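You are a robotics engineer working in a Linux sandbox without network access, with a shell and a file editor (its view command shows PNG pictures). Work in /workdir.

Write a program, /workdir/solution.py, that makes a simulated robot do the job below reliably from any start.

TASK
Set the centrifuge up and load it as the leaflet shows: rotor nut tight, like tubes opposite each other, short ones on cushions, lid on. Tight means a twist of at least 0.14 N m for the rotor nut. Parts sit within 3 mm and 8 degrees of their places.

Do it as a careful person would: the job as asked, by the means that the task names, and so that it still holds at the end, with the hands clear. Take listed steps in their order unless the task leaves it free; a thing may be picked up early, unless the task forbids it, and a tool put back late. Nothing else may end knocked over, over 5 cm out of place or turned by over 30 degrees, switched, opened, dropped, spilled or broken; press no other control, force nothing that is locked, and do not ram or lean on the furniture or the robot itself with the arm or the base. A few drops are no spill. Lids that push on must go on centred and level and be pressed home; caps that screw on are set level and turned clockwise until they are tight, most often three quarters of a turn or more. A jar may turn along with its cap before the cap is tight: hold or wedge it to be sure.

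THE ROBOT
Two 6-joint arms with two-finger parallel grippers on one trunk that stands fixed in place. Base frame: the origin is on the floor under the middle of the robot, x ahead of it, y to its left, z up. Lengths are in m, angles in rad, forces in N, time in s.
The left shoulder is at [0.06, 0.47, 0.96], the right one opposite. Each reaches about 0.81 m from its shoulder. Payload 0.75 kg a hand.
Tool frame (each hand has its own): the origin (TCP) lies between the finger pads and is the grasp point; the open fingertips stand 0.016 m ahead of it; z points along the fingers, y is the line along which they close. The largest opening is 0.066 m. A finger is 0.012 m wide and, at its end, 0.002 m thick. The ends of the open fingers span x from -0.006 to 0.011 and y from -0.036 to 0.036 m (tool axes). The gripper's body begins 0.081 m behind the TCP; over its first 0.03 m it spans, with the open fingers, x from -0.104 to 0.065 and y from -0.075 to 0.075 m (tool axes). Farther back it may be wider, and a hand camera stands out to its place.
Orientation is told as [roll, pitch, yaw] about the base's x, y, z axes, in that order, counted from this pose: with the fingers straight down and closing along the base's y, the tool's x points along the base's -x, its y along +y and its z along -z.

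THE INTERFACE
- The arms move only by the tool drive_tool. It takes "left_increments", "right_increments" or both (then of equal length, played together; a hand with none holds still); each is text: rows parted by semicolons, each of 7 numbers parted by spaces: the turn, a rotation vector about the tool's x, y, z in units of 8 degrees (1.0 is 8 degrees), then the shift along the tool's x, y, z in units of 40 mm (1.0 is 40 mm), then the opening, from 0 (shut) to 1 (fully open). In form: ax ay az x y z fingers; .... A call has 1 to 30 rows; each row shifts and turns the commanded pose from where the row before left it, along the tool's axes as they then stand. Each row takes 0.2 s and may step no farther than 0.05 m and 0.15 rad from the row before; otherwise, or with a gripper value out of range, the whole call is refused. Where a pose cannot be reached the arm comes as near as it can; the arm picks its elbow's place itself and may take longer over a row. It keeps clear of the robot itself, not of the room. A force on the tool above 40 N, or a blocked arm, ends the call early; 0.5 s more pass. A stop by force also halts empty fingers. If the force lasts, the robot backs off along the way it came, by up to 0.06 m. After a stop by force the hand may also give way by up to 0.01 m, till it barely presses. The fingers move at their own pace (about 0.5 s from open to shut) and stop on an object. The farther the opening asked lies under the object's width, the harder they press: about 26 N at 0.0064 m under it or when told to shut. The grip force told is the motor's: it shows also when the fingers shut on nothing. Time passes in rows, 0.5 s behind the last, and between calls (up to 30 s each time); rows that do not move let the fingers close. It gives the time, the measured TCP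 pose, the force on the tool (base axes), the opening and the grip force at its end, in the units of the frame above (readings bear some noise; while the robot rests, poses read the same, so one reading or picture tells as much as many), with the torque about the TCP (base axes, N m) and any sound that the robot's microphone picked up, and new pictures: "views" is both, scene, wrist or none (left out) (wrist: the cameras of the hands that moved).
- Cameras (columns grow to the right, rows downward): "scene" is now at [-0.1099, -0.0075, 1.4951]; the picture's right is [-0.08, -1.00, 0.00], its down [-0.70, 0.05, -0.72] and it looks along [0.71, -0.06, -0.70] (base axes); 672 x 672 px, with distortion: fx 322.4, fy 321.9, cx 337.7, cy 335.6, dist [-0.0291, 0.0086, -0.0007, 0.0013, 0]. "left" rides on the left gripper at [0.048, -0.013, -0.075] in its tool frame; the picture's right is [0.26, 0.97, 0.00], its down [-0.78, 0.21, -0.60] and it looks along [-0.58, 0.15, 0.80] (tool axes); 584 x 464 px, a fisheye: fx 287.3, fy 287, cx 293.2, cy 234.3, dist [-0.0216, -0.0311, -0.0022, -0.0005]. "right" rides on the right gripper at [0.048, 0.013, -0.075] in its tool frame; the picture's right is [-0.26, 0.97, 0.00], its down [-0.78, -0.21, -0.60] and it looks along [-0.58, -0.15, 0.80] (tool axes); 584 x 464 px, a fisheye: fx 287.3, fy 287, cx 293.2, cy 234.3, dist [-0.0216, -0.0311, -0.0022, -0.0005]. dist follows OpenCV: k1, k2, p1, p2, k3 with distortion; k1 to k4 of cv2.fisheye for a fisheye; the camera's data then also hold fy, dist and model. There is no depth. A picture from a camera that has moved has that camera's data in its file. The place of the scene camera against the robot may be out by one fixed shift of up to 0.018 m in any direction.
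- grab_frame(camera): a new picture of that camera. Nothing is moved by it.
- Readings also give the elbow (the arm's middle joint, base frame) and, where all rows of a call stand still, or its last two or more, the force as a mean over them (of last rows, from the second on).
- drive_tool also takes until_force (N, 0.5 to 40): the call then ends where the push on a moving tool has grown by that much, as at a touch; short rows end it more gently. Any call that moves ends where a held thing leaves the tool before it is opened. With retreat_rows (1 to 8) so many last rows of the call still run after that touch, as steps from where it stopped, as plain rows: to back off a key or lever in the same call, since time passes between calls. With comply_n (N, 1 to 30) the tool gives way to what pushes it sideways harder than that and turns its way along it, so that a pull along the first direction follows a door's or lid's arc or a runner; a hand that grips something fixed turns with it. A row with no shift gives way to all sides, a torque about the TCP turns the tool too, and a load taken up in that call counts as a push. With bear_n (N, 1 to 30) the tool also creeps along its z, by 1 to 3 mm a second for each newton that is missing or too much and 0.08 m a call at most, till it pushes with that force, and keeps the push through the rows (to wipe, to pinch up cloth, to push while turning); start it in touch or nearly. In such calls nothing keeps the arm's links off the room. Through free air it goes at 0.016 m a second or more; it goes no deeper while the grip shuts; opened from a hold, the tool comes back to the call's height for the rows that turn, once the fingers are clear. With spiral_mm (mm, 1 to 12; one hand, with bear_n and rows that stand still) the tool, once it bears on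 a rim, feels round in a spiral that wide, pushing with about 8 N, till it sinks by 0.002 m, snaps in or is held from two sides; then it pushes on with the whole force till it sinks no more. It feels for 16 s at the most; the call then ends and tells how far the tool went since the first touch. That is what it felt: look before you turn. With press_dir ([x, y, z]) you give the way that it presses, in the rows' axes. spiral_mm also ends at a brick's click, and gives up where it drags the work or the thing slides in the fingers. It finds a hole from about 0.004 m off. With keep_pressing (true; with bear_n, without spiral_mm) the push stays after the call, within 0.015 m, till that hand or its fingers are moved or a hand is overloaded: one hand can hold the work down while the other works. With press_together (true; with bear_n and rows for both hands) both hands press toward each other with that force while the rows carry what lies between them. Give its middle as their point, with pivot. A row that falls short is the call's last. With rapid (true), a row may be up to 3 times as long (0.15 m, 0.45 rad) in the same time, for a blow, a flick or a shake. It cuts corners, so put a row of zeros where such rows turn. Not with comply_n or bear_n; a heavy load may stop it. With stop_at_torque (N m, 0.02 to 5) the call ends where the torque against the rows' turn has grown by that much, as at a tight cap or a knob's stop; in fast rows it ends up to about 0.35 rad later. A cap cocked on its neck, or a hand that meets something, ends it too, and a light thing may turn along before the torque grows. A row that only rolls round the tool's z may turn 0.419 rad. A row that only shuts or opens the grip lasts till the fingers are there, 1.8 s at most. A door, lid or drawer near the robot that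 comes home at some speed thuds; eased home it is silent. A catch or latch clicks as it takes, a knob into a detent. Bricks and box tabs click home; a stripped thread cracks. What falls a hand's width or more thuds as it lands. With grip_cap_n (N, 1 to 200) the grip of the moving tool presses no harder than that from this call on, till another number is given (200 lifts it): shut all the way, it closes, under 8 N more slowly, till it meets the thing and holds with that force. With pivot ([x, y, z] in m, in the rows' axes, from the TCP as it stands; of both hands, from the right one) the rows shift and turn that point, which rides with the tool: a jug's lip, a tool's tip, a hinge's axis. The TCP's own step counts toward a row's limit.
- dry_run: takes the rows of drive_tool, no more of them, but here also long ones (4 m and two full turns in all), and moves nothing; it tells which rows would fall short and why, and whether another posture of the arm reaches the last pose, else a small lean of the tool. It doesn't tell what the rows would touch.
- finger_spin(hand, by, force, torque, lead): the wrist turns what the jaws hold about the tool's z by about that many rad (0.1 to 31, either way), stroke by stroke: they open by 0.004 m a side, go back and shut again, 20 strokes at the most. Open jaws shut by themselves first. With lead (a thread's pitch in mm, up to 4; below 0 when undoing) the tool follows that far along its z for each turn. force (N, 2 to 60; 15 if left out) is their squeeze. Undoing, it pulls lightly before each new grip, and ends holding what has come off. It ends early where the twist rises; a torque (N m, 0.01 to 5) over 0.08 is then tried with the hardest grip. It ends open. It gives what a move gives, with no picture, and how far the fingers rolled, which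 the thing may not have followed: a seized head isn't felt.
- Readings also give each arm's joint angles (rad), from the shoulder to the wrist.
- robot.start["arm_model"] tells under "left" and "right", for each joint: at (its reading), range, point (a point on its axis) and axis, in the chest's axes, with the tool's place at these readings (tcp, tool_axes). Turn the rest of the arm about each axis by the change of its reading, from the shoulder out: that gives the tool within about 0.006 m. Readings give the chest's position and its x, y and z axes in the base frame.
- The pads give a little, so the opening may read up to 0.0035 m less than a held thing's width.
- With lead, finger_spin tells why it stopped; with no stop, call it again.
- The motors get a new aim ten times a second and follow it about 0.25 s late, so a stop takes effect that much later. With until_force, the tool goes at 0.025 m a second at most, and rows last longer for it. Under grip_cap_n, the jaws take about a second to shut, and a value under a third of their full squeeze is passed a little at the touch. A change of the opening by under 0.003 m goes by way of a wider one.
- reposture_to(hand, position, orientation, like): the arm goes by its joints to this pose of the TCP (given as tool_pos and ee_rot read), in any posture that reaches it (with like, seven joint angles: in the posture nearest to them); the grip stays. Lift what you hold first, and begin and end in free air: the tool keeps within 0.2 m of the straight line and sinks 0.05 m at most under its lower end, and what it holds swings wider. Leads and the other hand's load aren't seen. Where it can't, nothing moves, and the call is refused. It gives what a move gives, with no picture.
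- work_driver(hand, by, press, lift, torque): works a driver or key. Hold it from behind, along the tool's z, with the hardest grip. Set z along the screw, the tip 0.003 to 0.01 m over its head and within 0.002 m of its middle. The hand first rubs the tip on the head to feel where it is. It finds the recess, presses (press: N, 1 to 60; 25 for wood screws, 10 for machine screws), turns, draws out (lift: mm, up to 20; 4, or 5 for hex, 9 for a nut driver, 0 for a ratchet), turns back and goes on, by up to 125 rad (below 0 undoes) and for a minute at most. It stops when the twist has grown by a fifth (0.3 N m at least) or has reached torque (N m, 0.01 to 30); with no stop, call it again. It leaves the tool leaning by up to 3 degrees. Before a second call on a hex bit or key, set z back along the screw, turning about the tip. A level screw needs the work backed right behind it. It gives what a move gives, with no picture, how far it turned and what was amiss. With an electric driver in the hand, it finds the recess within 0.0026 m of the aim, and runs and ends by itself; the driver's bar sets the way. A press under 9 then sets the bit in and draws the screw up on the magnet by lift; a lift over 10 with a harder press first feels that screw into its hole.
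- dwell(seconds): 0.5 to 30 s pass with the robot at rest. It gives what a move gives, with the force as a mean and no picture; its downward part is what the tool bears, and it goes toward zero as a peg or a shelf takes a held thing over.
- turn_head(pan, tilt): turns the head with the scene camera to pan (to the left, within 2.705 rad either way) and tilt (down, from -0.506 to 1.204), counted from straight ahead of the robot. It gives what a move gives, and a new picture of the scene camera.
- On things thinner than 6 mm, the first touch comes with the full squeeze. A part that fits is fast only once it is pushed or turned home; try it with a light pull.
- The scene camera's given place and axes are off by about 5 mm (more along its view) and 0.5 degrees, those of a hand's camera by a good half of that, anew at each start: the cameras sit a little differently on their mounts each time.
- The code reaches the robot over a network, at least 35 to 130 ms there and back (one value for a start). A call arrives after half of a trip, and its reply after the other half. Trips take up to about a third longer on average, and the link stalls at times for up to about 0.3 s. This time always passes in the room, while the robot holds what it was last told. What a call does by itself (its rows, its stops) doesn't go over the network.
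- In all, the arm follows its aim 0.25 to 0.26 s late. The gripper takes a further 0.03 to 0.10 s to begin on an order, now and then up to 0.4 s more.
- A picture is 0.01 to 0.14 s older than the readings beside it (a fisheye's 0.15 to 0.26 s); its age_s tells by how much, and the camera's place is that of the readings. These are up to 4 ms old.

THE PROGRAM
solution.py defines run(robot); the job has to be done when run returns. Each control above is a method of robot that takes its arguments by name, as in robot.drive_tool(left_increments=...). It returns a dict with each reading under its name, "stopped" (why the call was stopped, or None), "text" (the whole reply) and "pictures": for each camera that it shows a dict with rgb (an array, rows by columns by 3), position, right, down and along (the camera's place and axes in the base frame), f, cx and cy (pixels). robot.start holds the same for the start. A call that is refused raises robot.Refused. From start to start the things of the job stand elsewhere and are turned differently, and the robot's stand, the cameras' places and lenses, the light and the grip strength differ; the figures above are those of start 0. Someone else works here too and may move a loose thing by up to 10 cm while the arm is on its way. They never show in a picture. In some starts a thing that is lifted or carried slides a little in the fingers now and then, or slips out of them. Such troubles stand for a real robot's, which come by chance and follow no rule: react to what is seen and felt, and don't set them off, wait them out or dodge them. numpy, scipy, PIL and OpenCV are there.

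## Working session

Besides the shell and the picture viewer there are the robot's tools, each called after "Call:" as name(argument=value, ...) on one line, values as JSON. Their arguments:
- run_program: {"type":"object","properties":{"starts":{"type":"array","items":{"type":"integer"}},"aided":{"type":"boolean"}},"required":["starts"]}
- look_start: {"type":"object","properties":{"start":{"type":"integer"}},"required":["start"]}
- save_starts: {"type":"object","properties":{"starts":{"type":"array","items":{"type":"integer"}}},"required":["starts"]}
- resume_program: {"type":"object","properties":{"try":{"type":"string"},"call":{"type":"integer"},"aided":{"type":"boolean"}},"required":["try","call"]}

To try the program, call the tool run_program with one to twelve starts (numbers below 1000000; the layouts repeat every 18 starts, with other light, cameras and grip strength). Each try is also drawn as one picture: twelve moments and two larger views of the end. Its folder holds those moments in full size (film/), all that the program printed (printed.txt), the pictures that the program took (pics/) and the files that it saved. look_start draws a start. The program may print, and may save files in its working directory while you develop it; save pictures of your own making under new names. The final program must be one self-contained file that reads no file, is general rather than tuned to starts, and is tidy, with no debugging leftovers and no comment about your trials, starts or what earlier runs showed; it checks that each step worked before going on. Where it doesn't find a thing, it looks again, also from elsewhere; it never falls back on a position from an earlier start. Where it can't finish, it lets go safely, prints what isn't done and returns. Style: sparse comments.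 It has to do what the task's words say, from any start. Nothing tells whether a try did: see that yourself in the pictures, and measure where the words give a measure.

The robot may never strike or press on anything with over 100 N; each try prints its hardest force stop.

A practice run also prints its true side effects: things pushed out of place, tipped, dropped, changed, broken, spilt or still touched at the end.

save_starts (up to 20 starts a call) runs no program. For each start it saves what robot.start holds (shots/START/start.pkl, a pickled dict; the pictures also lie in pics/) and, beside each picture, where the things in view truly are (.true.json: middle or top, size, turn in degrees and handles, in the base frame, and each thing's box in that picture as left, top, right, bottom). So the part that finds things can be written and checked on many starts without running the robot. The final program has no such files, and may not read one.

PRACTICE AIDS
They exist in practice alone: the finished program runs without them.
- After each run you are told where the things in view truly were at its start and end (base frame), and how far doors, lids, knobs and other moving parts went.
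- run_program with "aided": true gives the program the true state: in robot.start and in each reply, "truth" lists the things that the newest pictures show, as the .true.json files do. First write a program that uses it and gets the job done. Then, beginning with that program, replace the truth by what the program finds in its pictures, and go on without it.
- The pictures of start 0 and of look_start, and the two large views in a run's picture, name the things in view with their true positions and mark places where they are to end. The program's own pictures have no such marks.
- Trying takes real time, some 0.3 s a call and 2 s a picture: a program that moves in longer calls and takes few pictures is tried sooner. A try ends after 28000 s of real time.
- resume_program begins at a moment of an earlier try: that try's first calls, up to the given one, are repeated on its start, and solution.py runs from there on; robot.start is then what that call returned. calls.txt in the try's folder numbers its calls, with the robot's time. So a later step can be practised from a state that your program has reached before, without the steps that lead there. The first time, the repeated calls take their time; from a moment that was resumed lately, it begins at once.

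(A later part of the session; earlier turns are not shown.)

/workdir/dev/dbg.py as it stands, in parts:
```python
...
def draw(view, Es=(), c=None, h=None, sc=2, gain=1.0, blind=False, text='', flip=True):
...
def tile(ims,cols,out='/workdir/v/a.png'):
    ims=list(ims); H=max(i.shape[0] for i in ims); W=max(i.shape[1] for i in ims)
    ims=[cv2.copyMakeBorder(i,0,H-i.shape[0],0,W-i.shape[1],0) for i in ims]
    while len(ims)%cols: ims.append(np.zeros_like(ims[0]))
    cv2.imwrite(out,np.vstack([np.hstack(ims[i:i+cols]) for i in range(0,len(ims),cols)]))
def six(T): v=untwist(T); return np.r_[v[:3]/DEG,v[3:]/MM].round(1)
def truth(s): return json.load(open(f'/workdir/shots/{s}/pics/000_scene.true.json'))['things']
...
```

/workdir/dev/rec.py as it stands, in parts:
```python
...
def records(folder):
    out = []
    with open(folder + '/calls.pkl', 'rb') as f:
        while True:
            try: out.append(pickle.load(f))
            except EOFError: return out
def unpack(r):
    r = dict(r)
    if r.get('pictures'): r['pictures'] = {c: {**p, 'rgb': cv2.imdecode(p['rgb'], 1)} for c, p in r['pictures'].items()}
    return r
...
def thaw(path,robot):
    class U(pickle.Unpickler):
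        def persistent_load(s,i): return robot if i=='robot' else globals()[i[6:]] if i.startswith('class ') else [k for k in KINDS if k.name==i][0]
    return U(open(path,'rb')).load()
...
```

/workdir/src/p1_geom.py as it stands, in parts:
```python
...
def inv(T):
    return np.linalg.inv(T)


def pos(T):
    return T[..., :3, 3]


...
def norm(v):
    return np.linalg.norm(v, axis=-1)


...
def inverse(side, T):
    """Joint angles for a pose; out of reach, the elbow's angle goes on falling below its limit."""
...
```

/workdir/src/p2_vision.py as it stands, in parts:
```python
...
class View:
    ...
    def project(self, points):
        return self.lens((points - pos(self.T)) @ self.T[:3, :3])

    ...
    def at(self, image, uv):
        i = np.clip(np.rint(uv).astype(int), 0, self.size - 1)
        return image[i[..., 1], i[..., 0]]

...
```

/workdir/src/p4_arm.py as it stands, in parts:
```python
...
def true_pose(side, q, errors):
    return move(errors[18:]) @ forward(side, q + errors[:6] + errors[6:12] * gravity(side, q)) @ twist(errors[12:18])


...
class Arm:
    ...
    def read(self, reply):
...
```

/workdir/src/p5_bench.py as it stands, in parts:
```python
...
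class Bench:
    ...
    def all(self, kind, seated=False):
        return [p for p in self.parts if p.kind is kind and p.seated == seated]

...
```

```bash
cd /workdir; cat dev/dbg.py dev/rec.py dev/ld.py dev/st.py dev/ins.py dev/smoke.py dev/sv.py dev/l11.py dev/lay.py lg.sh; ls runs | tail -30; ls shots; nproc
```

```text
import pickle, json, glob, os, sys, time
np.set_printoptions(linewidth=200, suppress=True, precision=2)
def draw(view, Es=(), c=None, h=None, sc=2, gain=1.0, blind=False, text='', flip=True):
    im=np.clip(255*(view.rgb[...,::-1]/255.)**(1/gain),0,255).astype(np.uint8)
    if blind: im[view.blind>0]=im[view.blind>0]//2+np.array([0,40,0],np.uint8)
    if c is None: x0=y0=0; W,H=view.size
    else: x0,y0,W,H=c[0]-h,c[1]-h,2*h,2*h
    M=np.array([[sc,0,-x0*sc+(sc-1)/2],[0,sc,-y0*sc+(sc-1)/2]],float)
    im=cv2.warpAffine(im,M,(int(W*sc),int(H*sc)),flags=cv2.INTER_CUBIC)
    for i,E in enumerate(Es):
        for q in view.project(np.atleast_2d(E)[:,:3]):
            if np.all(abs(q)<3000): cv2.circle(im,tuple((M@[q[0],q[1],1]*16).astype(int)),14,[(0,255,0),(0,255,255),(255,255,0),(255,0,255)][i%4],-1,cv2.LINE_AA,4)
    if flip and view.fisheye: im=im[::-1,::-1].copy()
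    if text: cv2.putText(im,text,(4,16),0,0.5,(0,255,255),1)
    return im
def tile(ims,cols,out='/workdir/v/a.png'):
    ims=list(ims); H=max(i.shape[0] for i in ims); W=max(i.shape[1] for i in ims)
    ims=[cv2.copyMakeBorder(i,0,H-i.shape[0],0,W-i.shape[1],0) for i in ims]
    while len(ims)%cols: ims.append(np.zeros_like(ims[0]))
    cv2.imwrite(out,np.vstack([np.hstack(ims[i:i+cols]) for i in range(0,len(ims),cols)]))
def six(T): v=untwist(T); return np.r_[v[:3]/DEG,v[3:]/MM].round(1)
def truth(s): return json.load(open(f'/workdir/shots/{s}/pics/000_scene.true.json'))['things']
def true_machine(s):
    c=[t for t in truth(s) if t['name']=='centrifuge'][0]
    return move(*c['centre'][:2],TABLE)@rz(np.radians(c['yaw']+90))@move(0.025,0,0)
NAMES={'damper ring':'RING','rotor':'ROTOR','tube sleeve':'SLEEVE','tube cushion':'CUSHION','short green-capped tube':'GREEN_TUBE','purple-capped tube':'PURPLE_TUBE','yellow-capped tube':'YELLOW_TUBE'}
def true_parts(things):
    out=[]
    for t in things:
        k=globals().get(NAMES.get(t['name'],'LID' if 'lid' in t['name'] else 'NUT' if 'nut' in t['name'] else '-'))
        if k: out.append((k,move(*t['centre'][:2],t['foot_top_z'][0])@rz(np.radians(t['yaw'])),t))
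    return out
def all_true(lists):
    out=[]
    for things in lists:
        for k,T,t in true_parts(things or []):
            if not any(k is k2 and norm(pos(T)-pos(T2))<0.004 for k2,T2,_ in out): out.append((k,T,t))
    return out

LIMIT = 4200
class Recorder:
    """Passes calls on to the robot and keeps the replies."""
    def __init__(s, robot):
        s.robot, s.Refused, s.start, s.n, s.t0 = robot, robot.Refused, robot.start, 0, time.time()
        s.f = open('calls.pkl', 'wb'); s.keep('start', {}, robot.start); s.truth = robot.start.get('truth'); s.pics = 0; s.busy = 0
    def keep(s, name, kw, r):
        r = {k: v for k, v in r.items() if k not in SHOULDER and k != 'scene'}
        if r.get('pictures'): r['pictures'] = {c: {**p, 'rgb': cv2.imencode('.png', p['rgb'])[1]} for c, p in r['pictures'].items()}
        pickle.dump((name, kw, r), s.f); s.f.flush()
    def __getattr__(s, name):
        def call(**kw):
            if time.time() - s.t0 > LIMIT: raise Done('time')
            t = time.time(); r = getattr(s.robot, name)(**kw); s.busy += time.time() - t; s.n += 1; s.keep(name, kw, r)
            if r.get('pictures'): s.truth = r.get('truth'); s.pics += 1
            return r
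        return call
def records(folder):
    out = []
    with open(folder + '/calls.pkl', 'rb') as f:
        while True:
            try: out.append(pickle.load(f))
            except EOFError: return out
def unpack(r):
    r = dict(r)
    if r.get('pictures'): r['pictures'] = {c: {**p, 'rgb': cv2.imdecode(p['rgb'], 1)} for c, p in r['pictures'].items()}
    return r
class Done(BaseException): pass
class Replayer:
    def __init__(s, folder, n=0):
        s.log = records(folder); s.n = n; s.start = unpack(s.log[n][2]); s.Refused = KeyError; s.truth = s.start.get('truth'); s.t0 = time.time(); s.pics = 0; s.busy = 0
    def __getattr__(s, name):
        def call(**kw):
            s.n += 1
            if s.n >= len(s.log) or s.log[s.n][0] != name: raise Done((s.n, name))
            r = unpack(s.log[s.n][2])
            if r.get('pictures'): s.truth = r.get('truth')
            return r
        return call
LOG={'t0':time.time(),'robot':None,'shows':[],'f':None,'n':0}
def note(*a):
    r=LOG['robot']
    if LOG['f'] is None: LOG['f']=open('log.txt','w') if r is not None and not isinstance(r,Replayer) else sys.stdout
    print('%3d %4d'%(r.n if r else 0,time.time()-LOG['t0']),*a,file=LOG['f'],flush=True)
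def show(tag,view,shape,T):
    r=LOG['robot']; E=view.outline(shape,T)
    if not len(E): return
    uv=view.project(E[:,:3]); c=(uv.min(0)+uv.max(0))/2; h=int(max(45,np.ptp(uv,axis=0).max()/2+15))
    os.makedirs('show',exist_ok=True); LOG['n']+=1
    cv2.imwrite('show/%04d_%03d_%s.jpg'%(r.n,LOG['n'],tag),draw(view,[E],c=c.astype(int),h=h,sc=190/h,text='%d %s'%(r.n,tag),gain=1.3))
class _P(pickle.Pickler):
    def persistent_id(s,o):
        if isinstance(o,Kind): return o.name
        if isinstance(o,(Recorder,Replayer)): return 'robot'
        if isinstance(o,type) and o.__name__ in ('Job','Arm','Bench','Planner','Part','Seat','Stopover'): return 'class '+o.__name__
def snapshot(job):
    r=LOG['robot']; os.makedirs('snap',exist_ok=True)
    with open('snap/%04d.pkl'%r.n,'wb') as f: _P(f).dump(job)
    note('snapshot',round(time.time()-LOG['t0']))
def thaw(path,robot):
    class U(pickle.Unpickler):
        def persistent_load(s,i): return robot if i=='robot' else globals()[i[6:]] if i.startswith('class ') else [k for k in KINDS if k.name==i][0]
    return U(open(path,'rb')).load()
def restore(robot):
    LOG['robot']=robot; LOG['t0']=time.time()
    if robot.start['clock']<1: return None
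    path=open('/workdir/dev/resume.txt').read().strip(); robot.n=int(os.path.basename(path)[:-4])
    job=thaw(path,robot); job.arms[0].twin,job.arms[1].twin=job.arms[::-1]; job.__dict__.setdefault('watcher',None); job.bench.__dict__.setdefault('missed',[])
    for a in job.arms:
        if a.side+'_tool_pos' in robot.start: a.read(robot.start)
        a.__dict__.setdefault('bias',np.zeros(6)); a.reposture(a.q)
    return job
def finish(robot):
    note('end: %d calls %d pics, %.0f s, %.0f s waiting'%(robot.n,robot.pics,time.time()-LOG['t0'],robot.busy))
import glob, os
for f in sorted(glob.glob('/workdir/'+os.environ.get('SRC','src')+'/p*.py'))+['/workdir/dev/dbg.py','/workdir/dev/rec.py']: exec(compile(open(f).read(),f,'exec'))
import sys,glob,re
for run in sorted(glob.glob('/workdir/runs/'+sys.argv[1]+'*')):
    out=[];cur=None
    for l in open(run+'/log.txt'):
        w=l.split()
        if len(w)<3 or not w[0].isdigit(): continue
        n,t,tag=int(w[0]),int(w[1]),w[2]
        if tag=='options': cur=dict(n=n,t=t,k=w[3][:3],b=0,tilt='',w='',arm='',tr=[]); out.append(cur)
        if cur is None: continue
        if tag=='far': cur['arm']='L' if 'left' in l else 'R'
        if tag=='grip': 
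            v=[float(x) for x in re.findall(r'-?\d+\.?\d*',l.split('[')[1])]
            from scipy.spatial.transform import Rotation as Ro; import numpy as np
            z=Ro.from_rotvec(np.radians(v[:3])).as_matrix()[:,2]; cur['tilt']=round(np.degrees(np.arctan2(-z[0],-z[2])))
        if tag=='no': cur['w']='nw'
        if tag=='blocked': cur['b']+=1
        if tag=='TROUBLE': cur['tr'].append(''.join(x[0] for x in w[5:]))
    print(run[-11:],' '.join('%s%s@%d/%s%s%s%s'%(c['k'],c['arm'],c['n'],c['tilt'],c['w'],'*'*c['b'],'!'+','.join(c['tr'][:3]) if c['tr'] else '') for c in out))
import sys,glob,re,numpy as np
np.set_printoptions(linewidth=200,suppress=True,precision=1)
nums=lambda s:[float(x) for x in re.findall(r'-?\d+\.?\d*',s)]
RIM={'sleeve':58,'cushion':64,'green':43.7,'yellow':63.7,'purple':63.7}
rows=[]
for run in sorted(glob.glob('/workdir/runs/'+sys.argv[1]+'*')):
    cur=None;arm='?';tilt=0
    for l in open(run+'/log.txt'):
        w=l.split()
        if len(w)<3 or not w[0].isdigit(): continue
        tag=w[2]
        if tag=='far': arm='L' if 'left' in l else 'R'
        if tag=='place':
            cur=dict(run=run[-2:],n=int(w[0]),k=w[3],arm=arm,q=nums(l.split('[')[1]),low=[],res='ok',held='',w=''); rows.append(cur)
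        if cur is None: continue
        if tag=='lower':
            b=[nums(x.split(']')[0]) for x in l.split('[')[1:]]; cur['low'].append(b[1])
        if tag=='held' and not cur['held']: cur['held']=l.split('[')[1].split(']')[0]+' %s'%w[3]
        if tag=='watched': cur['w']='W'
        if tag=='blocked': cur['res']='BLK'; cur=None
        if tag in('options','TROUBLE'): cur=None
if __name__=='__main__':
  for c in rows:
    if c['k'] not in RIM or not c['low'] or c['low'][0][2]<50: continue
    if len(sys.argv)>2 and not c['k'].startswith(sys.argv[2]): continue
    L=np.array(c['low']); h=L[:,2]-RIM[c['k']]; i=np.flatnonzero(h>0)[-1] if (h>0).any() else 0
    sel=[j for j in range(len(L)) if -9<h[j]<9][:4]
    print(c['run'],c['n'],c['k'][:3],c['arm'],'e%.2f'%c['q'][2],c['res'],c['w'],'|',' '.join('%.1f,%.1f@%.0f'%(*L[j,:2],h[j]) for j in sel),'| end %.0f'%h[-1],'|',c['held'])
# perfect kinematics, stale pictures: only to shake out Python errors
exec(open('/workdir/dev/ld.py').read())
import tempfile; os.chdir(tempfile.mkdtemp())
class Fake(Replayer):
    def __init__(s,folder,n):
        super().__init__(folder,n); s.last=[r for _,_,r in s.log[:n+1] if 'left_tool_pos' in r][-1].copy(); s.last.pop('pictures',None)
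        s.q={k:np.delete(s.last[k+'_joint angles'],2) for k in SHOULDER}; s.cmd=dict(s.q); s.job=None
        s.shots=[(c,p) for _,_,r in s.log[n:] for c,p in (r.get('pictures') or {}).items()]
    def reply(s):
        s.n+=1; r=dict(s.last,stopped=None,text='')
        for a in s.job.arms:
            k=a.side; q=s.q[k]; T=forward(k,q)@ry(np.pi)
            r.update({k+'_tool_pos':pos(T),k+'_ee_rot':Rotation.from_matrix(T[:3,:3]).as_euler('xyz'),k+'_joint angles':np.insert(q,2,0),k+'_opening':max(a.grip*STROKE,2*s.want.grip_radius-0.002 if s.want else 0)})
        return r
    def setq(s,k,c):
        s.cmd[k]=c; a=[a for a in s.job.arms if a.side==k][0]; s.q[k]=c-SAG*gravity(k,c)-a.taut*PLAY
    def drive_tool(s,**kw):
        k='left' if 'left_increments' in kw else 'right'; a=[a for a in s.job.arms if a.side==k][0]
        s.setq(k,a.order); return s.reply()
    def reposture_to(s,hand,like,**kw): s.setq(hand,np.delete(like,2)); return s.reply()
    def grab_frame(s,camera):
        s.n+=1; ps=[p for c,p in s.shots if c==camera]
        if camera=='scene': ps=[r['pictures']['scene'] for _,_,r in s.log if 'scene' in (r.get('pictures') or {})]; return unpack({'pictures':{camera:ps[-1]}})
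        a=[a for a in s.job.arms if a.side==camera][0]; C=forward(camera,s.q[camera])@a.told_mount
        p=dict(min(ps,key=lambda p:norm(np.array(p['position'])-pos(C))+0.1*norm(np.array(p['right'])-C[:3,0])),position=pos(C),right=C[:3,0],down=C[:3,1],along=C[:3,2])
        return unpack({'pictures':{camera:p}})
run_,snap=sys.argv[1],int(sys.argv[2])
r=Fake('/workdir/runs/'+run_,snap); LOG['robot']=r; job=r.job=thaw('/workdir/runs/%s/snap/%04d.pkl'%(run_,snap),r); r.want=None
snapshot=lambda *a:0
oldpick=Handler.pick
def pick(self,arm,part,seat): r.want=part.kind; return oldpick(self,arm,part,seat)
Handler.pick=pick
oldfit=fit
def fit(views,shape,T,*a,**k): oldfit(views,shape,T,*a,**k); return T,0.9
olds=search
def search(views,shape,T,tw,*a,**k): olds(views,shape,T,tw[:3],*a,**k); return T
Station.notice=lambda *a:0
for k in ('sleeves','cushions','tubes','lid'): job.seats.pop(k,None)
if len(sys.argv)>3:
    seat=Seat(SLEEVE, job.bench.all(ROTOR,True)[0], MOUTH @ move(0, 0, -0.058), (0.058,), 0.008, 0.03, 0.058)
    arm,part,seat=job.planner.next_move(job.arms,[seat]); job.pick(arm,part,seat); job.bench.turn_rotor(0.1); job.place(arm,seat)
    seat=Seat(SLEEVE, job.bench.all(ROTOR,True)[0], rz(np.pi)@MOUTH @ move(0, 0, -0.058), (0.058,), 0.008, 0.03, 0.058)
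    arm,part,seat=job.planner.next_move(job.arms,[seat]); job.pick(arm,part,seat); job.recover()
    job.pick(arm,part,seat); job.lay_down(arm,pos(job.planner.stopovers(part,False)[0].pose())); 
else: job.work(); job.finish()
exec(open('/workdir/dev/ld.py').read())
for f in sorted(glob.glob('/workdir/runs/'+sys.argv[1]+'*')):
    job=thaw(sorted(glob.glob(f+'/snap/*.pkl'))[0],None); b=job.bench
    R=records(f); tr=all_true([r[2].get('truth') for r in R])
    errs=[];un=[]
    for p in b.parts:
        d=[(norm(pos(T)[:2]-carry(p.T,[0,0,p.kind.length/2])[:2]),T) for k,T,t in tr if k is p.kind]
        e=min([x[0] for x in d],default=9)
        (errs if e<0.015 else un).append(round(e/MM) if e<0.015 else (p.kind.name,(pos(p.T)).round(3).tolist(),np.round(p.score,2).tolist()))
    miss=[(k.name,t['centre']) for k,T,t in tr if not any(p.kind is k and norm(pos(T)[:2]-pos(p.T)[:2])<0.02 for p in b.parts)]
    print(f[-8:],len(b.parts),'err',max(errs),np.median(errs),'unmatched',un,'missed',miss,[(k.name,len(b.all(k))) for k in KINDS if len(b.all(k))!=k.count],'lying',[p.kind.name for p in b.parts if p.lying()])
exec(open('/workdir/dev/ld.py').read()); exec(open('/workdir/dev/lay.py').read())
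def note(*a): pass
for n in map(int,sys.argv[1:]):
    t0=time.time(); job=layout(n); b=job.bench; M=b.machine; pl=job.planner; arms=job.arms
    out=['L%d'%n+' missing '+str([(k.name,k.count-len(b.all(k))) for k in KINDS if len(b.all(k))!=k.count])]
    needs=pl.room_needed(arms); need=max(needs.values(),default=0); out.append('needs '+str([(p.kind.name[:4],v) for p,v in needs.items()]))
    M0=M.T; M.T=move(-need,0,0)@M0
    if need>0.04:
        for p in needs:
            c,a,_,pl_=pl.relay(arms,p,deck=False); p.T=pl_.pose(); out.append('aside %s %.1f'%(p.kind.name[:4],c))
        M.T=move(-0.015,0,0)@M0
    def fill(seats):
        for _ in range(20):
            e=[s for s in seats if not s.part]
            for s in e:
                if len(b.all(s.kind))<sum(t.kind is s.kind and not t.part for t in e): s.part=Part(s.kind,s.pose()); s.part.seated=True; b.parts.append(s.part)
            e=[s for s in seats if not s.part]
            if not e: break
            try: a,p,s=pl.next_move(arms,e)
            except Trouble as t: out.append('FAIL '+str(t)); b.parts.remove(b.all(e[0].kind)[0]); continue
            c=pl.grip(a,p,s)[0]
            if c>4 or isinstance(s,Stopover): out.append('%s:%s%.1f%s'%(p.kind.name[:4],a.side[0],c,'>%s'%pos(s.pose()).round(2) if isinstance(s,Stopover) else ''))
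            p.T=s.pose()
            if not isinstance(s,Stopover): p.seated=True; s.part=p
        return [s.part for s in seats]
    hub=BASE_TOP+0.01; machine=M
    fill([Seat(RING, machine, move(0, 0, BASE_TOP), (STUD_TOP - BASE_TOP, SHAFT_TOP - BASE_TOP), 0.002, 0.02)])
    rotor,=fill([Seat(ROTOR, machine, move(0, 0, hub) @ rz(30 * DEG), (STUD_TOP - hub, SHAFT_TOP - hub), 0.002, 0.025)])
    fill([Seat(NUT, rotor, move(0, 0, HUB_TOP + 0.0072), (0.009,), -0.003, 0.003)])
    S=fill([Seat(SLEEVE, rotor, rz(k * 60 * DEG) @ MOUTH @ move(0, 0, -0.0585), (0.0585,), 0.008, 0.03, 0.0585) for k in range(6)])
    fill([Seat(CUSHION, sleeve, move(0, 0, 0.002), (0.064,), 0.055, 0.059, 0.064) for sleeve in S[::3]])
    fill([Seat(kind, sleeve, move(0, 0, 0.085 - kind.length), (kind.length - 0.019,), 0.008, kind.length - 0.044, kind.length - 0.019) for kind, sleeve in zip([GREEN_TUBE, YELLOW_TUBE, PURPLE_TUBE] * 2, S)])
    fill([Seat(LID, machine, move(0, 0, LEDGE), (DECK - LEDGE,), -0.004, 0.0025)])
    print(' '.join(out).replace("'",''),'%.0fs'%(time.time()-t0),flush=True)
class Fake:
    def __init__(s,n): s.start=pickle.load(open(f'/workdir/shots/{n}/start.pkl','rb'))
def layout(n):
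    job=Job(Fake(n)); b=job.bench; b.machine.T=true_machine(n)
    view=View(job.robot.start['pictures']['scene']); view=View(job.robot.start['pictures']['scene'],neutral(view,b.machine.T))
    T,m=fit([view],machine_outline,b.machine.T,spread([0,0,5],[20,20,0]),spans=(10,6,4,3,2,2)); view.T=b.machine.T@inv(T)@view.T
    job.find_furniture(view)
    b.trays=[fit([view],tray_outline,t,spread([0,0,3],[10,10,0]),spans=(4,3,2))[0] for t in b.trays]
    lists=[json.load(open(f))['things'] for f in glob.glob(f'/workdir/shots/{n}/pics/*.true.json')]
    for k,T,t in all_true(lists):
        if t['tilt']>45: T=move(t['centre'])@rz(np.radians(t['yaw']))@ry(np.pi/2)@move(0,0,-k.length/2)
        if k is ROTOR: T=T@rz(90*DEG)
        b.parts.append(Part(k,T))
    if not b.all(LID):
        tray=max(b.trays,key=lambda t:norm(pos(t)-pos(b.all(ROTOR)[0].T))); b.parts.append(Part(LID,tray@move(-0.02,0,TRAY_FLOOR)))
    for k in (RING,NUT,GREEN_TUBE,CUSHION):
        if len(b.all(k))<k.count:
            f=b.find([view],k,0.15)
            for p in f[k.count-len(b.all(k))+len(f):]: b.parts.remove(p)
    for a in job.arms: a.q=job.home(a)
    return job
_layout=layout
def layout(n):
    f=glob.glob(f'/workdir/runs/021_start{n}/snap/*.pkl')
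    if not f: return _layout(n)
    job=thaw(f[0],None); job.arms[0].twin,job.arms[1].twin=job.arms[::-1]; job.bench.missed=[]
    return job
#!/bin/bash
d=${1:-$(ls -d /workdir/runs/[0-9]* | tail -1 | xargs basename)}; grep -v '^\(left\|right\|chest\|head\)' /workdir/runs/$d/log.txt | cut -c1-${W:-200}
021_start11
021_start12
021_start13
021_start15
021_start16
021_start17
021_start2
021_start4
021_start9
022_start15
023_start15
024_start15
025_start4
025_start6
026_start4
027_start4
028_start6
029_start20
029_start24
029_start25
030_start36
030_start37
030_start39
030_start41
030_start43
030_start44
030_start45
030_start50
030_start51
030_start52
0
1
10
11
12
13
14
15
16
17
2
3
4
5
6
7
8
9
2
```

```bash
cd /workdir; python3 dev/st.py 030 | cut -c1-420; python3 dev/ins.py 030 sle | cut -c1-130 | head -70
```

```text
030_start36 damL@57/-30 rotL@99/25* rotL@153/25 sleL@301/15* sleL@350/40******!wngi sleL@476/35 sleL@509/40 sleL@541/20* sleL@592/50**** sleL@689/55*** cusL@770/20*** cusL@847/25*!cnbhoip cusL@885/25!inwiw cusR@910/70!inwiw cusR@922/!inwiw cusL@931/75!mtc cusL@975/65!inwiw cusR@1014/!inwiw cus@1050/!cgatc cus@1050/!cgatc cus@1050/!cgatc cus@1050/!cgatc cus@1050/!cgatc
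030_start37 
030_start39 damL@59/50 damR@84/5 rotL@121/40 rotL@148/45 sleR@284/10!inwiw sleR@294/25 sleL@326/50** sleL@390/65 sleR@421/5!inwiw sleR@431/10!inwiw,wnf,wnf
030_start41 damL@83/20 rotL@120/20 rotL@154/15 sleL@321/30 sleL@353/30 sleL@384/15* sleL@431/15** sleL@502/40* sleR@546/-40!wfots sleR@553/50!wfots sleR@561/-35******!wngi sleR@688/10 cusL@721/15*!cnbhoip cusL@756/20 cusL@782/15 purR@808/20 purR@840/20 yelR@872/15 yelR@905/25 greR@936/20 greR@966/40 lidR@997/5*!dnsr lidR@1040/5!dnsr lidR@1067/5**
030_start43 damL@82/-5 rotL@120/5 rotL@155/15 sleL@298/20** sleL@359/20 sleL@391/30 sleL@421/10* sleL@469/20* sleL@517/50 cusL@546/10 cusL@574/10 purR@604/20 purR@635/20 yelR@667/15 greR@698/30 yelR@729/40 greR@760/45 lidR@792/15
030_start44 damL@58/20!rinwiw damL@66/20 rotL@105/15 rotL@142/15 sleL@287/25 sleL@319/25 sleL@350/10 sleL@381/15 sleL@413/40 sleL@444/40 cusL@502/15* cus@551/!cgatc cus@551/!cgatc cus@551/!cgatc cus@551/!cgatc cus@551/!cgatc cus@551/!cgatc cus@551/!cgatc cus@551/!cgatc cus@551/!cgatc cus@551/!cgatc cus@551/!cgatc cus@551/!cgatc
030_start45 damR@167/15 rotL@202/35 rotR@239/5 sleR@382/25***** sleR@494/30** sleL@558/45* sleL@608/45 sleL@643/60* sleL@690/60* cusL@736/35* cusL@779/35*!cnbhoip cusL@815/35 yelR@847/15 purR@878/20 yelR@909/20 purR@939/15 greR@968/30 greR@999/25 lidR@1028/0*
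030_start50 damL@57/20!rinwiw damL@65/20 rotL@102/20 rotL@136/20 sleL@285/30 sleL@317/15 sleL@351/10 sleL@382/35 sleR@414/35* sleL@464/40* cusL@508/20 cusL@535/-90!wfotc cus@537/!cgatc cus@537/!cgatc cus@537/!cgatc cus@537/!cgatc cus@537/!cgatc cus@537/!cgatc cus@537/!cgatc cus@537/!cgatc cus@537/!cgatc cus@537/!cgatc cus@537/!cgatc
030_start51 damR@171/5 rotL@208/15 rotL@241/10 sleL@383/25 sleL@413/25* sleL@462/10 sleL@493/15 sleL@524/35 sleL@554/40**** cusL@646/15 cusL@674/15 purR@703/20 purR@735/15 yelR@767/15 greR@799/20 yelR@829/25 greR@860/35 lidR@888/5
030_start52 damL@185/20 rotL@222/15 rotL@257/35 sleL@414/25 sleL@445/25 sleL@476/10 sleL@508/10 sleL@539/40* sleL@584/40 cusL@616/15* cusL@662/15 purR@692/20 purR@725/15 yelR@756/20 greR@788/10 greR@817/30 yelR@847/30 lidR@879/5!inwiw lidR@887/5*
36 310 sle L e1.22 BLK  | 1.1,1.7@3 -0.1,-0.5@-2 1.8,-0.2@-5 4.8,-0.2@-5 | end -5 | 79, 54, 79 0.83
36 328 sle L e1.22 ok  | 1.3,-0.4@7 -0.1,1.0@3 0.6,0.7@-1 0.9,0.5@-5 | end -49 | 81, 54, 81 0.80
36 360 sle L e1.02 BLK  | -0.1,0.7@8 0.1,-0.4@4 0.2,0.6@0 -0.4,0.3@-4 | end -4 | 64, 58, 64 0.78
36 378 sle L e1.03 BLK  | -1.0,-0.5@6 0.8,0.3@3 -0.0,0.0@0 -0.0,0.4@-4 | end -4 | 66, 60, 66 0.76
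36 395 sle L e1.06 BLK  | -0.7,-0.2@3 -0.7,0.1@-2 -1.5,1.4@-4 -1.4,1.5@-4 | end -4 | 66, 60, 66 0.74
36 412 sle L e1.06 BLK  | 0.5,-1.3@7 2.0,-1.1@5 0.1,-0.5@6 1.7,-0.3@5 | end 6 | 66, 60, 66 0.74
36 427 sle L e1.07 BLK  | 1.8,0.6@8 2.1,0.2@4 2.0,0.5@-0 0.2,0.6@-4 | end -4 | 66, 61, 66 0.72
36 444 sle L e1.10 BLK  | 0.8,1.0@5 1.8,1.8@3 -0.4,1.4@-3 -0.8,1.1@-4 | end -4 | 66, 59, 66 0.75
36 486 sle L e0.91 ok  | 1.8,0.2@9 -0.2,-0.6@2 -0.0,0.4@-3 -0.2,0.1@-8 | end -51 | 64, 61, 64 0.77
36 519 sle L e1.09 ok  | 0.9,1.0@8 0.7,-0.1@3 0.1,0.0@-2 0.3,0.3@-6 | end -51 | 65, 62, 65 0.62
36 551 sle L e1.02 BLK  | -1.0,-0.3@3 0.2,-0.5@-3 1.6,1.1@-4 3.5,2.9@-4 | end -4 | 81, 59, 81 0.87
36 569 sle L e1.05 ok  | 1.2,-2.2@7 0.8,1.5@4 0.6,-0.2@-1 2.1,0.8@-3 | end -51 | 81, 57, 81 0.76
36 602 sle L e0.85 BLK  | -0.6,-0.6@4 -0.6,-0.0@2 0.2,-0.3@-2 0.4,0.2@-4 | end -4 | 65, 44, 65 0.68
36 620 sle L e0.96 BLK  | -1.6,0.8@4 -0.7,-0.4@-2 0.0,-0.2@-4 -2.0,-2.2@-4 | end -4 | 65, 48, 65 0.71
36 636 sle L e0.98 BLK  | -1.4,-0.4@6 -1.3,-0.1@1 -0.7,-0.6@-2 -1.3,-1.5@-4 | end -4 | 64, 44, 64 0.72
36 652 sle L e1.05 BLK  | -1.2,-2.0@4 -1.2,-1.0@-1 -0.0,-1.1@-3 0.6,-0.4@-5 | end -4 | 64, 44, 64 0.73
36 668 sle L e1.10 ok  | 0.8,0.0@6 1.3,-0.7@1 1.0,-0.3@-4 1.3,-0.3@-6 | end -51 | 65, 44, 65 0.70
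36 700 sle L e0.89 BLK  | -1.2,-0.1@7 -1.3,-0.5@1 -0.3,-0.5@-3 0.0,-0.5@-4 | end -4 | 65, 52, 65 0.73
36 717 sle L e0.94 BLK  | -0.3,0.6@6 -0.2,0.4@1 -0.2,0.1@-4 0.3,0.0@-5 | end -4 | 65, 52, 65 0.64
36 732 sle L e0.97 BLK  | -1.8,1.5@7 -1.8,-1.3@2 -1.3,-0.3@-1 0.2,0.2@-4 | end -4 | 65, 52, 65 0.69
36 748 sle L e1.03 ok  | -0.9,-1.7@5 -0.4,-1.3@1 -0.1,-0.4@-3 0.5,-0.1@-5 | end -51 | 66, 51, 66 0.69
39 305 sle R e1.24 ok  | 1.1,0.3@5 1.1,0.8@2 -0.7,0.4@-3 -0.2,0.6@-8 | end -51 | 79, 46, 79 0.82
39 336 sle L e0.48 BLK  | -0.2,-0.5@5 2.3,0.6@5 -0.9,-0.2@3 1.0,0.8@-1 | end -6 | 66, 49, 66 0.73
39 354 sle L e0.52 BLK  | 0.7,-0.3@5 0.8,0.0@2 2.2,0.8@-0 3.2,1.5@-1 | end -1 | 66, 49, 66 0.70
39 370 sle L e0.51 ok  | -1.1,-1.3@8 0.2,0.3@4 -1.0,-0.3@-4 -0.1,-0.3@-6 | end -50 | 66, 51, 66 0.69
39 399 sle L e0.46 ok  | 0.2,-1.1@9 0.3,-1.0@4 0.0,0.1@-1 0.4,-0.6@-6 | end -50 | 66, 40, 66 0.71
41 331 sle L e0.87 ok  | -1.9,0.8@-1 -0.2,0.6@-4 -0.3,-0.1@-8 | end -51 | 81, 54, 81 0.78
41 362 sle L e0.86 ok  | 0.6,0.7@8 -1.6,-0.0@2 0.6,0.4@-2 0.7,0.1@-6 | end -51 | 81, 50, 81 0.83
41 393 sle L e1.28 BLK  | 0.2,0.6@3 1.4,-1.0@-2 2.6,-0.7@-4 5.4,-1.5@-4 | end -4 | 78, 53, 78 0.79
41 410 sle L e1.29 ok  | 0.4,0.5@8 0.8,0.4@3 0.8,-0.5@-1 1.0,0.4@-6 | end -51 | 79, 51, 79 0.80
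41 440 sle L e1.22 BLK  | 1.1,0.3@8 -0.5,0.9@3 0.4,-0.2@-1 1.2,0.8@-2 | end -2 | 77, 51, 77 0.84
41 459 sle L e1.26 BLK  | 0.4,-0.0@7 -0.1,-0.1@2 1.3,1.0@-2 2.5,1.2@-2 | end -3 | 79, 52, 79 0.79
41 476 sle L e1.34 ok  | -0.5,-0.2@6 -0.8,-0.9@3 0.4,-0.4@-1 0.7,0.1@-6 | end -50 | 79, 53, 79 0.83
41 511 sle L e0.73 BLK  | 1.1,-0.6@8 -0.3,0.7@2 0.7,-0.1@-2 0.5,0.1@-2 | end -3 | 64, 49, 64 0.73
41 526 sle L e0.67 ok  | 0.2,-1.0@5 -0.5,-0.7@1 0.5,-0.1@-4 | end -51 | 64, 47, 64 0.75
41 573 sle R e0.79 BLK  | -1.0,0.1@7 -0.3,0.3@1 -1.6,-0.2@-1 -2.5,-0.6@-1 | end -1 | 39, 48, 39 0.80
41 590 sle R e0.81 BLK  | 0.2,-0.0@6 0.2,-0.5@2 -0.2,-0.3@-1 -5.1,-0.5@-2 | end -2 | 41, 48, 41 0.78
41 606 sle R e0.80 BLK  | -1.4,0.0@5 -1.6,0.4@1 -0.5,0.3@-1 -0.6,-0.1@-2 | end -1 | 50, 48, 50 0.80
41 622 sle R e1.11 BLK  | 0.8,-1.1@7 -0.1,-0.3@2 -1.0,-1.0@-0 -1.2,-1.4@-1 | end -1 | 47, 46, 47 0.82
41 641 sle R e1.08 BLK  | 1.1,-0.4@9 1.5,0.0@3 -0.3,0.5@-1 -2.7,-0.4@-1 | end -1 | 49, 47, 49 0.81
41 657 sle R e1.10 BLK  | 0.9,0.8@4 0.1,0.9@2 -0.3,0.9@-1 -0.5,0.8@-1 | end -1 | 53, 47, 53 0.82
41 697 sle R e0.80 ok  | 0.6,0.2@7 -0.8,0.4@0 -0.0,0.2@-6 | end -50 | 76, 47, 76 0.84
43 307 sle L e0.84 BLK  | -1.8,-0.5@5 0.0,0.4@3 -0.1,0.3@-2 -0.2,1.0@-2 | end -2 | 81, 50, 81 0.89
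43 324 sle L e0.74 BLK  | 1.7,0.5@3 -0.9,0.5@-2 -1.1,0.7@-2 -1.5,0.9@-3 | end -3 | 81, 50, 81 0.90
43 338 sle L e0.77 ok  | -0.5,1.0@8 -0.3,0.6@2 -1.2,0.1@-5 -0.1,0.6@-7 | end -52 | 81, 51, 81 0.91
43 368 sle L e1.08 ok  | -0.9,1.4@8 1.0,-0.6@3 0.3,-0.1@-0 0.1,-0.1@-5 | end -52 | 80, 52, 80 0.84
43 400 sle L e0.80 ok  | 0.3,-0.5@8 0.4,-0.5@3 -0.1,-0.5@-2 -0.3,0.3@-7 | end -50 | 66, 49, 66 0.81
43 430 sle L e1.48 BLK  | 0.5,0.1@7 -0.4,-0.4@2 0.1,0.2@-2 2.9,-0.7@-4 | end -4 | 78, 52, 78 0.85
43 448 sle L e1.50 ok  | 0.5,0.5@7 -0.1,0.5@2 -0.1,0.3@-2 0.3,0.5@-7 | end -51 | 81, 52, 81 0.82
43 478 sle L e1.19 BLK  | 0.9,0.8@7 -1.0,-1.4@1 1.0,-0.1@-2 0.6,1.1@-4 | end -5 | 79, 51, 79 0.84
43 495 sle L e1.08 ok  | 0.0,0.2@7 1.5,0.1@4 0.5,-1.1@-1 0.3,-0.4@-6 | end -50 | 78, 50, 78 0.81
43 526 sle L e1.21 ok  | 0.1,0.4@7 -0.0,0.1@1 -0.0,-0.5@-3 -0.2,-0.4@-9 | end -50 | 64, 51, 64 0.65
44 296 sle L e0.71 ok  | -0.7,0.4@7 -0.5,-0.2@2 0.5,0.6@-2 0.8,0.2@-6 | end -51 | 80, 50, 80 0.84
44 328 sle L e0.80 ok  | -0.4,-0.6@8 1.1,-0.8@4 -0.3,0.6@-2 -0.2,0.2@-7 | end -50 | 79, 57, 79 0.83
44 360 sle L e1.24 ok  | -0.5,2.3@9 -0.3,0.5@3 0.4,-0.1@-2 0.5,0.4@-6 | end -51 | 80, 54, 80 0.84
44 390 sle L e1.21 ok  | 0.5,-1.0@7 0.1,-0.9@3 1.6,1.1@-1 0.4,0.5@-6 | end -51 | 78, 52, 78 0.85
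44 423 sle L e0.76 ok  | -0.1,0.5@5 0.2,0.5@2 -0.5,-0.0@-4 -0.4,-0.5@-9 | end -51 | 65, 47, 65 0.73
44 453 sle L e0.58 ok  | -0.1,0.5@2 -0.1,0.9@-2 0.7,0.9@-3 | end -51 | 70, 52, 70 0.72
45 392 sle R e1.74 BLK  | 1.8,-1.2@8 0.3,-0.8@2 0.8,1.1@0 0.0,2.7@-0 | end -0 | 81, 50, 81 0.79
45 410 sle R e1.77 BLK  | 1.1,-0.5@7 0.2,-0.1@2 1.3,1.5@0 0.4,2.5@0 | end 0 | 63, 52, 63 0.79
45 427 sle R e1.77 BLK  | 1.9,1.4@8 0.8,0.8@2 0.5,1.8@1 -0.9,2.5@0 | end -0 | 64, 51, 64 0.80
45 442 sle R e1.76 BLK  | 0.8,-1.6@6 -0.3,-1.3@2 -1.1,0.2@1 -0.6,1.6@0 | end 0 | 65, 50, 65 0.75
45 457 sle R e1.63 BLK  | 1.4,-0.9@9 1.7,-0.2@2 3.1,2.2@1 2.8,2.5@1 | end 1 | 64, 51, 64 0.80
45 472 sle R e1.63 ok  | 0.3,1.2@8 -0.0,0.5@2 -2.1,1.1@-1 -1.5,1.3@-6 | end -51 | 64, 51, 64 0.82
45 504 sle R e1.56 BLK  | 0.2,-0.5@8 0.6,0.2@2 -0.7,0.2@-2 -2.0,1.0@-3 | end -3 | 66, 41, 66 0.72
45 522 sle R e1.58 BLK  | 0.3,-0.8@7 0.8,-0.4@2 -1.6,1.1@-0 -3.3,2.1@-0 | end -0 | 64, 48, 64 0.67
45 538 sle R e1.57 ok  | -0.5,-0.7@6 0.0,0.6@3 -0.7,0.4@-1 -0.1,0.5@-6 | end -51 | 64, 48, 64 0.72
45 567 sle L e0.78 BLK  | -2.2,0.9@6 -0.7,0.6@1 1.4,0.5@-1 1.1,-0.6@-4 | end -4 | 67, 53, 67 0.57
45 584 sle L e0.79 ok  | 0.3,0.4@8 1.2,1.4@2 0.8,-0.8@-2 0.5,-0.7@-6 | end -52 | 66, 57, 66 0.62
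45 619 sle L e0.74 ok  | 0.9,-1.3@6 0.6,0.4@3 0.8,0.0@-1 1.0,1.7@-4 | end -50 | 68, 55, 68 0.53
```

```bash
cd /workdir; cat dev/raw.py; python3 - <<'E'
exec(open('/workdir/dev/ld.py').read())
for s in (8,14):
    for t in truth(s):
        if 'cush' in t['name'] or 'tray' in t['name'] or 'tube' in t['name']: print(s,t['name'],t['centre'],t.get('foot_top_z'),t.get('tilt'),t.get('yaw'),t.get('size'))
E
./lg.sh 030_start44 | sed -n '1,45p' | cut -c1-150
```

```text
# raw.py RUN n... : raw pictures at call numbers, upscaled crop
exec(open('/workdir/dev/ld.py').read())
R=records(glob.glob('/workdir/runs/'+sys.argv[1]+'*')[0]); ims=[]
crop=[int(x) for x in os.environ['C'].split(',')] if 'C' in os.environ else None
for n in sys.argv[2:]:
    r=unpack(R[int(n)][2])
    for c,p in (r.get('pictures') or {}).items():
        v=View(p); v.rgb=p['rgb'].astype(np.float32)
        ims.append(draw(v,c=crop[:2],h=crop[2],sc=320/crop[2],text='%s %s'%(n,c),gain=1.3) if crop else draw(v,sc=1.1,text='%s %s'%(n,c),gain=1.3))
    if os.environ.get('T'):
        for t in r.get('truth') or []:
            if os.environ['T'] in t['name']: print(n,{k:v for k,v in t.items() if k not in('box','handles')})
tile(ims,min(len(ims),3))
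8 tube sleeve [0.651, 0.138, 0.773] [0.74, 0.806] 0 -103.0 [0.024, 0.022, 0.066]
8 yellow-capped tube [0.555, -0.228, 0.785] [0.744, 0.827] 0 -87.0 [0.016, 0.016, 0.083]
8 tube sleeve [0.439, 0.149, 0.777] [0.744, 0.81] 0 -8.0 [0.024, 0.022, 0.066]
8 purple-capped tube [0.56, -0.348, 0.785] [0.744, 0.827] 0 -87.0 [0.016, 0.016, 0.083]
8 tube sleeve [0.537, 0.169, 0.777] [0.744, 0.81] 0 119.0 [0.024, 0.022, 0.066]
8 tube cushion [0.261, 0.22, 0.75] [0.74, 0.76] 0 29.0 [0.013, 0.013, 0.02]
8 short green-capped tube [0.541, -0.549, 0.771] [0.74, 0.803] 0 -114.0 [0.016, 0.016, 0.063]
8 tube sleeve [0.616, 0.192, 0.773] [0.74, 0.806] 0 167.0 [0.024, 0.022, 0.066]
8 yellow-capped tube [0.559, -0.308, 0.785] [0.744, 0.827] 0 -87.0 [0.016, 0.016, 0.083]
8 tube sleeve [0.607, 0.33, 0.773] [0.74, 0.806] 0 -85.0 [0.024, 0.022, 0.066]
8 purple-capped tube [0.557, -0.268, 0.785] [0.744, 0.827] 0 -87.0 [0.016, 0.016, 0.083]
8 tube sleeve [0.517, 0.433, 0.773] [0.74, 0.806] 0 31.0 [0.024, 0.022, 0.066]
8 short green-capped tube [0.62, -0.164, 0.771] [0.74, 0.803] 0 143.0 [0.016, 0.016, 0.063]
14 tube sleeve [0.645, 0.221, 0.773] [0.74, 0.806] 0 41.0 [0.024, 0.022, 0.066]
14 yellow-capped tube [0.563, -0.255, 0.785] [0.744, 0.827] 0 -90.0 [0.016, 0.016, 0.083]
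14 tube sleeve [0.301, 0.253, 0.777] [0.744, 0.81] 0 20.0 [0.024, 0.022, 0.066]
14 purple-capped tube [0.563, -0.375, 0.785] [0.744, 0.827] 0 -90.0 [0.016, 0.016, 0.083]
14 tube sleeve [0.319, 0.383, 0.773] [0.74, 0.806] 0 -16.0 [0.024, 0.022, 0.066]
14 tube cushion [0.6, 0.314, 0.746] [0.739, 0.754] 90 94.0 [0.013, 0.013, 0.02]
14 short green-capped tube [0.671, -0.165, 0.771] [0.74, 0.803] 0 49.0 [0.016, 0.016, 0.063]
14 tube sleeve [0.617, 0.381, 0.773] [0.74, 0.806] 0 -167.0 [0.024, 0.022, 0.066]
14 yellow-capped tube [0.563, -0.335, 0.785] [0.744, 0.827] 0 -90.0 [0.016, 0.016, 0.083]
14 tube sleeve [0.312, 0.154, 0.777] [0.744, 0.81] 0 -104.0 [0.024, 0.022, 0.066]
14 purple-capped tube [0.563, -0.295, 0.785] [0.744, 0.827] 0 -90.0 [0.016, 0.016, 0.083]
14 tube sleeve [0.654, 0.161, 0.773] [0.74, 0.806] 0 112.0 [0.024, 0.022, 0.066]
14 tube cushion [0.274, 0.349, 0.754] [0.744, 0.764] 0 69.0 [0.013, 0.013, 0.02]
  7   34 bearing left 0.99 266 [ 1.3  0.9 -0.2  6.3  5.   4.7]
  9   48 bearing left 0.99 285 [ 0.9  1.4  0.5  0.8 -2.9 -0.3]
 12   63 bearing left 0.98 261 [ 0.3  0.4  0.1 -0.2 -1.2 -1.7]
 14   72 bearing left 1.0 311 [ 0.1  0.1  0.2 -2.2  2.2 -0.5]
 17   82 bearing left 0.98 323 [ 0.1 -0.  -0.3 -1.6  1.5  0.5]
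 19   88 bearing left 0.98 274 [-0.   0.2  0.1 -0.1  0.6  1.3]
 22  102 bearing right 0.99 275 [ 1.3  0.9  2.5 -1.1 -1.2 -2. ]
 25  118 bearing right 0.99 284 [ 0.1 -0.3 -0.2  1.5 -0.7 -0.6]
 29  136 bearing right 0.98 287 [ 0.3 -0.4 -0.1  0.   0.5 -0.3]
 31  151 bearing right 0.99 271 [-0.1 -0.2 -0.1  2.7 -0.2  1.3]
 34  166 bearing right 0.94 321 [ 0.3 -0.   0.1  0.8  0.4 -0.6]
 36  172 bearing right 0.99 270 [-0.  -0.1  0.  -0.6 -0.2  0.4]
 58  319 machine [  0.    0.    2.6 451.  -17.  740. ] [array([ 0.1, -1.8, -0.5]), array([-0.1,  1.8, -0.4])]
 58  319 part rotor [4.17 0.76] [  0.7   0.6  29.6 442.6 283.3 742.5]
 58  319 part sleeve [7.11 0.7 ] [  0.4   0.2  -0.  610.3 328.  739.5]
 58  319 part sleeve [6.21 0.75] [  0.   -0.2  -0.  654.5 133.8 741.4]
 58  319 part sleeve [5.77 0.58] [ -2.7   0.5  -0.  618.1 186.1 739.3]
 58  319 part sleeve [4.73 0.72] [ -0.2   0.8   0.  520.1 430.7 740.5]
 58  319 part sleeve [4.29 0.91] [  0.1  -0.3   0.  443.2 146.2 744.3]
 58  319 part sleeve [3.73 0.76] [  0.9  -0.1  -0.1 540.6 167.  744.3]
 58  319 part damper ring [6.53 0.87] [ -1.   -1.2   0.1 568.9 500.7 739. ]
 58  319 part lid [3.98 0.68] [  -0.3   -0.1   -0.   412.6 -296.8  743.9]
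 58  319 part rotor nut [1.3  0.86] [ -0.5  -0.2   0.  371.5 393.2 740.4]
 58  319 part yellow tube [9.91 0.62] [   2.9    2.     0.1  554.2 -227.3  740. ]
 58  319 part yellow tube [8.39 0.65] [   0.1    0.9    0.2  558.9 -311.4  740.6]
 58  319 part purple tube [8.34 0.61] [   1.4    1.5    0.1  556.5 -269.5  740.6]
 58  319 part purple tube [5.87 0.63] [  -4.4   -0.2   -0.2  562.4 -356.9  742.6]
 58  319 part green tube [9.31 0.78] [  -2.6   -1.5    0.1  624.1 -169.8  737.2]
 58  319 part green tube [6.01 0.74] [  -1.7    1.5    0.4  540.4 -553.6  738. ]
 58  319 part cushion [2.24 1.  ] [ -0.4   0.8  -0.  262.9 218.9 738.7]
 58  319 snapshot 319
 58  323 room []
 58  323 snapshot 323
 58  325 options damper ring [0.57 0.5  0.74] [(np.float64(0.5), 'l', 'damper ring', [0.451, -0.017, 0.782])]
 60  345 far damper ring left 0.96 0.98 74 [ -0.4   0.4   0.  567.8 498.6 738.7] [-1.1 -2.1 -0.3]
 60  346   grip 0.6 [   0.  -160.     0.     6.6   -0.    19.3] [-0.07  0.66  1.69  0.06  0.47 -0.1 ]
 62  351   near 0.00 74 [ 0.2 -0.2 -0.4] [ -0.6   0.3   0.  568.  498.5 738.3]
 62  351 TROUBLE the damper ring is not where it was
 66  359 hunted damper ring 1 [ -0.4   1.8   0.2 565.2 443.9 740.4] (np.float64(0.9956515262292017), np.float64(0.9594594594594594))
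 66  360 options damper ring [0.56 0.44 0.74] [(np.float64(0.4), 'l', 'damper ring', [0.451, -0.017, 0.782])]
 68  366 far damper ring left 0.98 0.71 61 [  0.3   0.3  -0.  565.4 443.6 740.1] [ 0.2 -0.3 -0.3]
 68  366   grip 0.4 [  20.9 -158.8   -3.7    6.6    0.    19.3] [ 0.1   0.66  1.69 -0.28  0.5   0.6 ]
 70  372   near 1.00 15 [-0.  -0.2 -0.9] [  0.8   1.8  -0.1 565.4 443.4 739.2]
 70  372    settle [  0.   -0.2  -0.4  -9.9   2.5 -27.7] [2.2 0.1 0.5]
 71  373    settle [ -0.2   0.3  -0.1  -4.2   0.4 -17.3] [-4.6  0.2  1.2]
```

```bash
cd /workdir; python3 - <<'E'
exec(open('/workdir/dev/ld.py').read())
ims=[]
for run,P in (('030_start44',[0.565,0.275,0.762]),('030_start50',[0.6,0.314,0.746])):
    f='/workdir/runs/'+run; R=records(f); job=thaw(sorted(glob.glob(f+'/snap/*.pkl'))[0],None)
    c=[]
    for n,(name,kw,r) in enumerate(R):
        if name!='grab_frame' or kw['camera']=='scene': continue
        p=unpack(r)['pictures'][kw['camera']]; v=View(p); a=[a for a in job.arms if a.side==kw['camera']][0]
        q=inverse(a.side,v.T@inv(a.told_mount)); v.T=true_pose(a.side,q,a.errors)@a.mount; v.rgb=p['rgb'].astype(np.float32)
        uv=v.project(np.array(P)); d=norm(np.array(P)-pos(v.T))
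        if not v.at(v.blind,uv) and (20<uv).all() and (uv<v.size-20).all(): c.append((d,n,v,uv))
    c.sort(key=first)
    for d,n,v,uv in c[:3]+[x for x in c if x[1]<58][:2]: ims.append(draw(v,c=uv.astype(int),h=int(14/d),sc=150/int(14/d),text='%d %.2f'%(n,d),gain=1.4))
    print([six(t) for t in job.bench.trays])
tile(ims,5)
E
```

```text
[array([  0. ,   0. ,  -0.2, 438.3, 253.2, 740. ]), array([  -0. ,    0. ,    2.4,  431.7, -296.2,  740. ])]
[array([ -0. ,  -0. ,   2.1, 416.6, 250.5, 740. ]), array([  -0. ,    0. ,    0.6,  433.7, -314.4,  740. ])]
```

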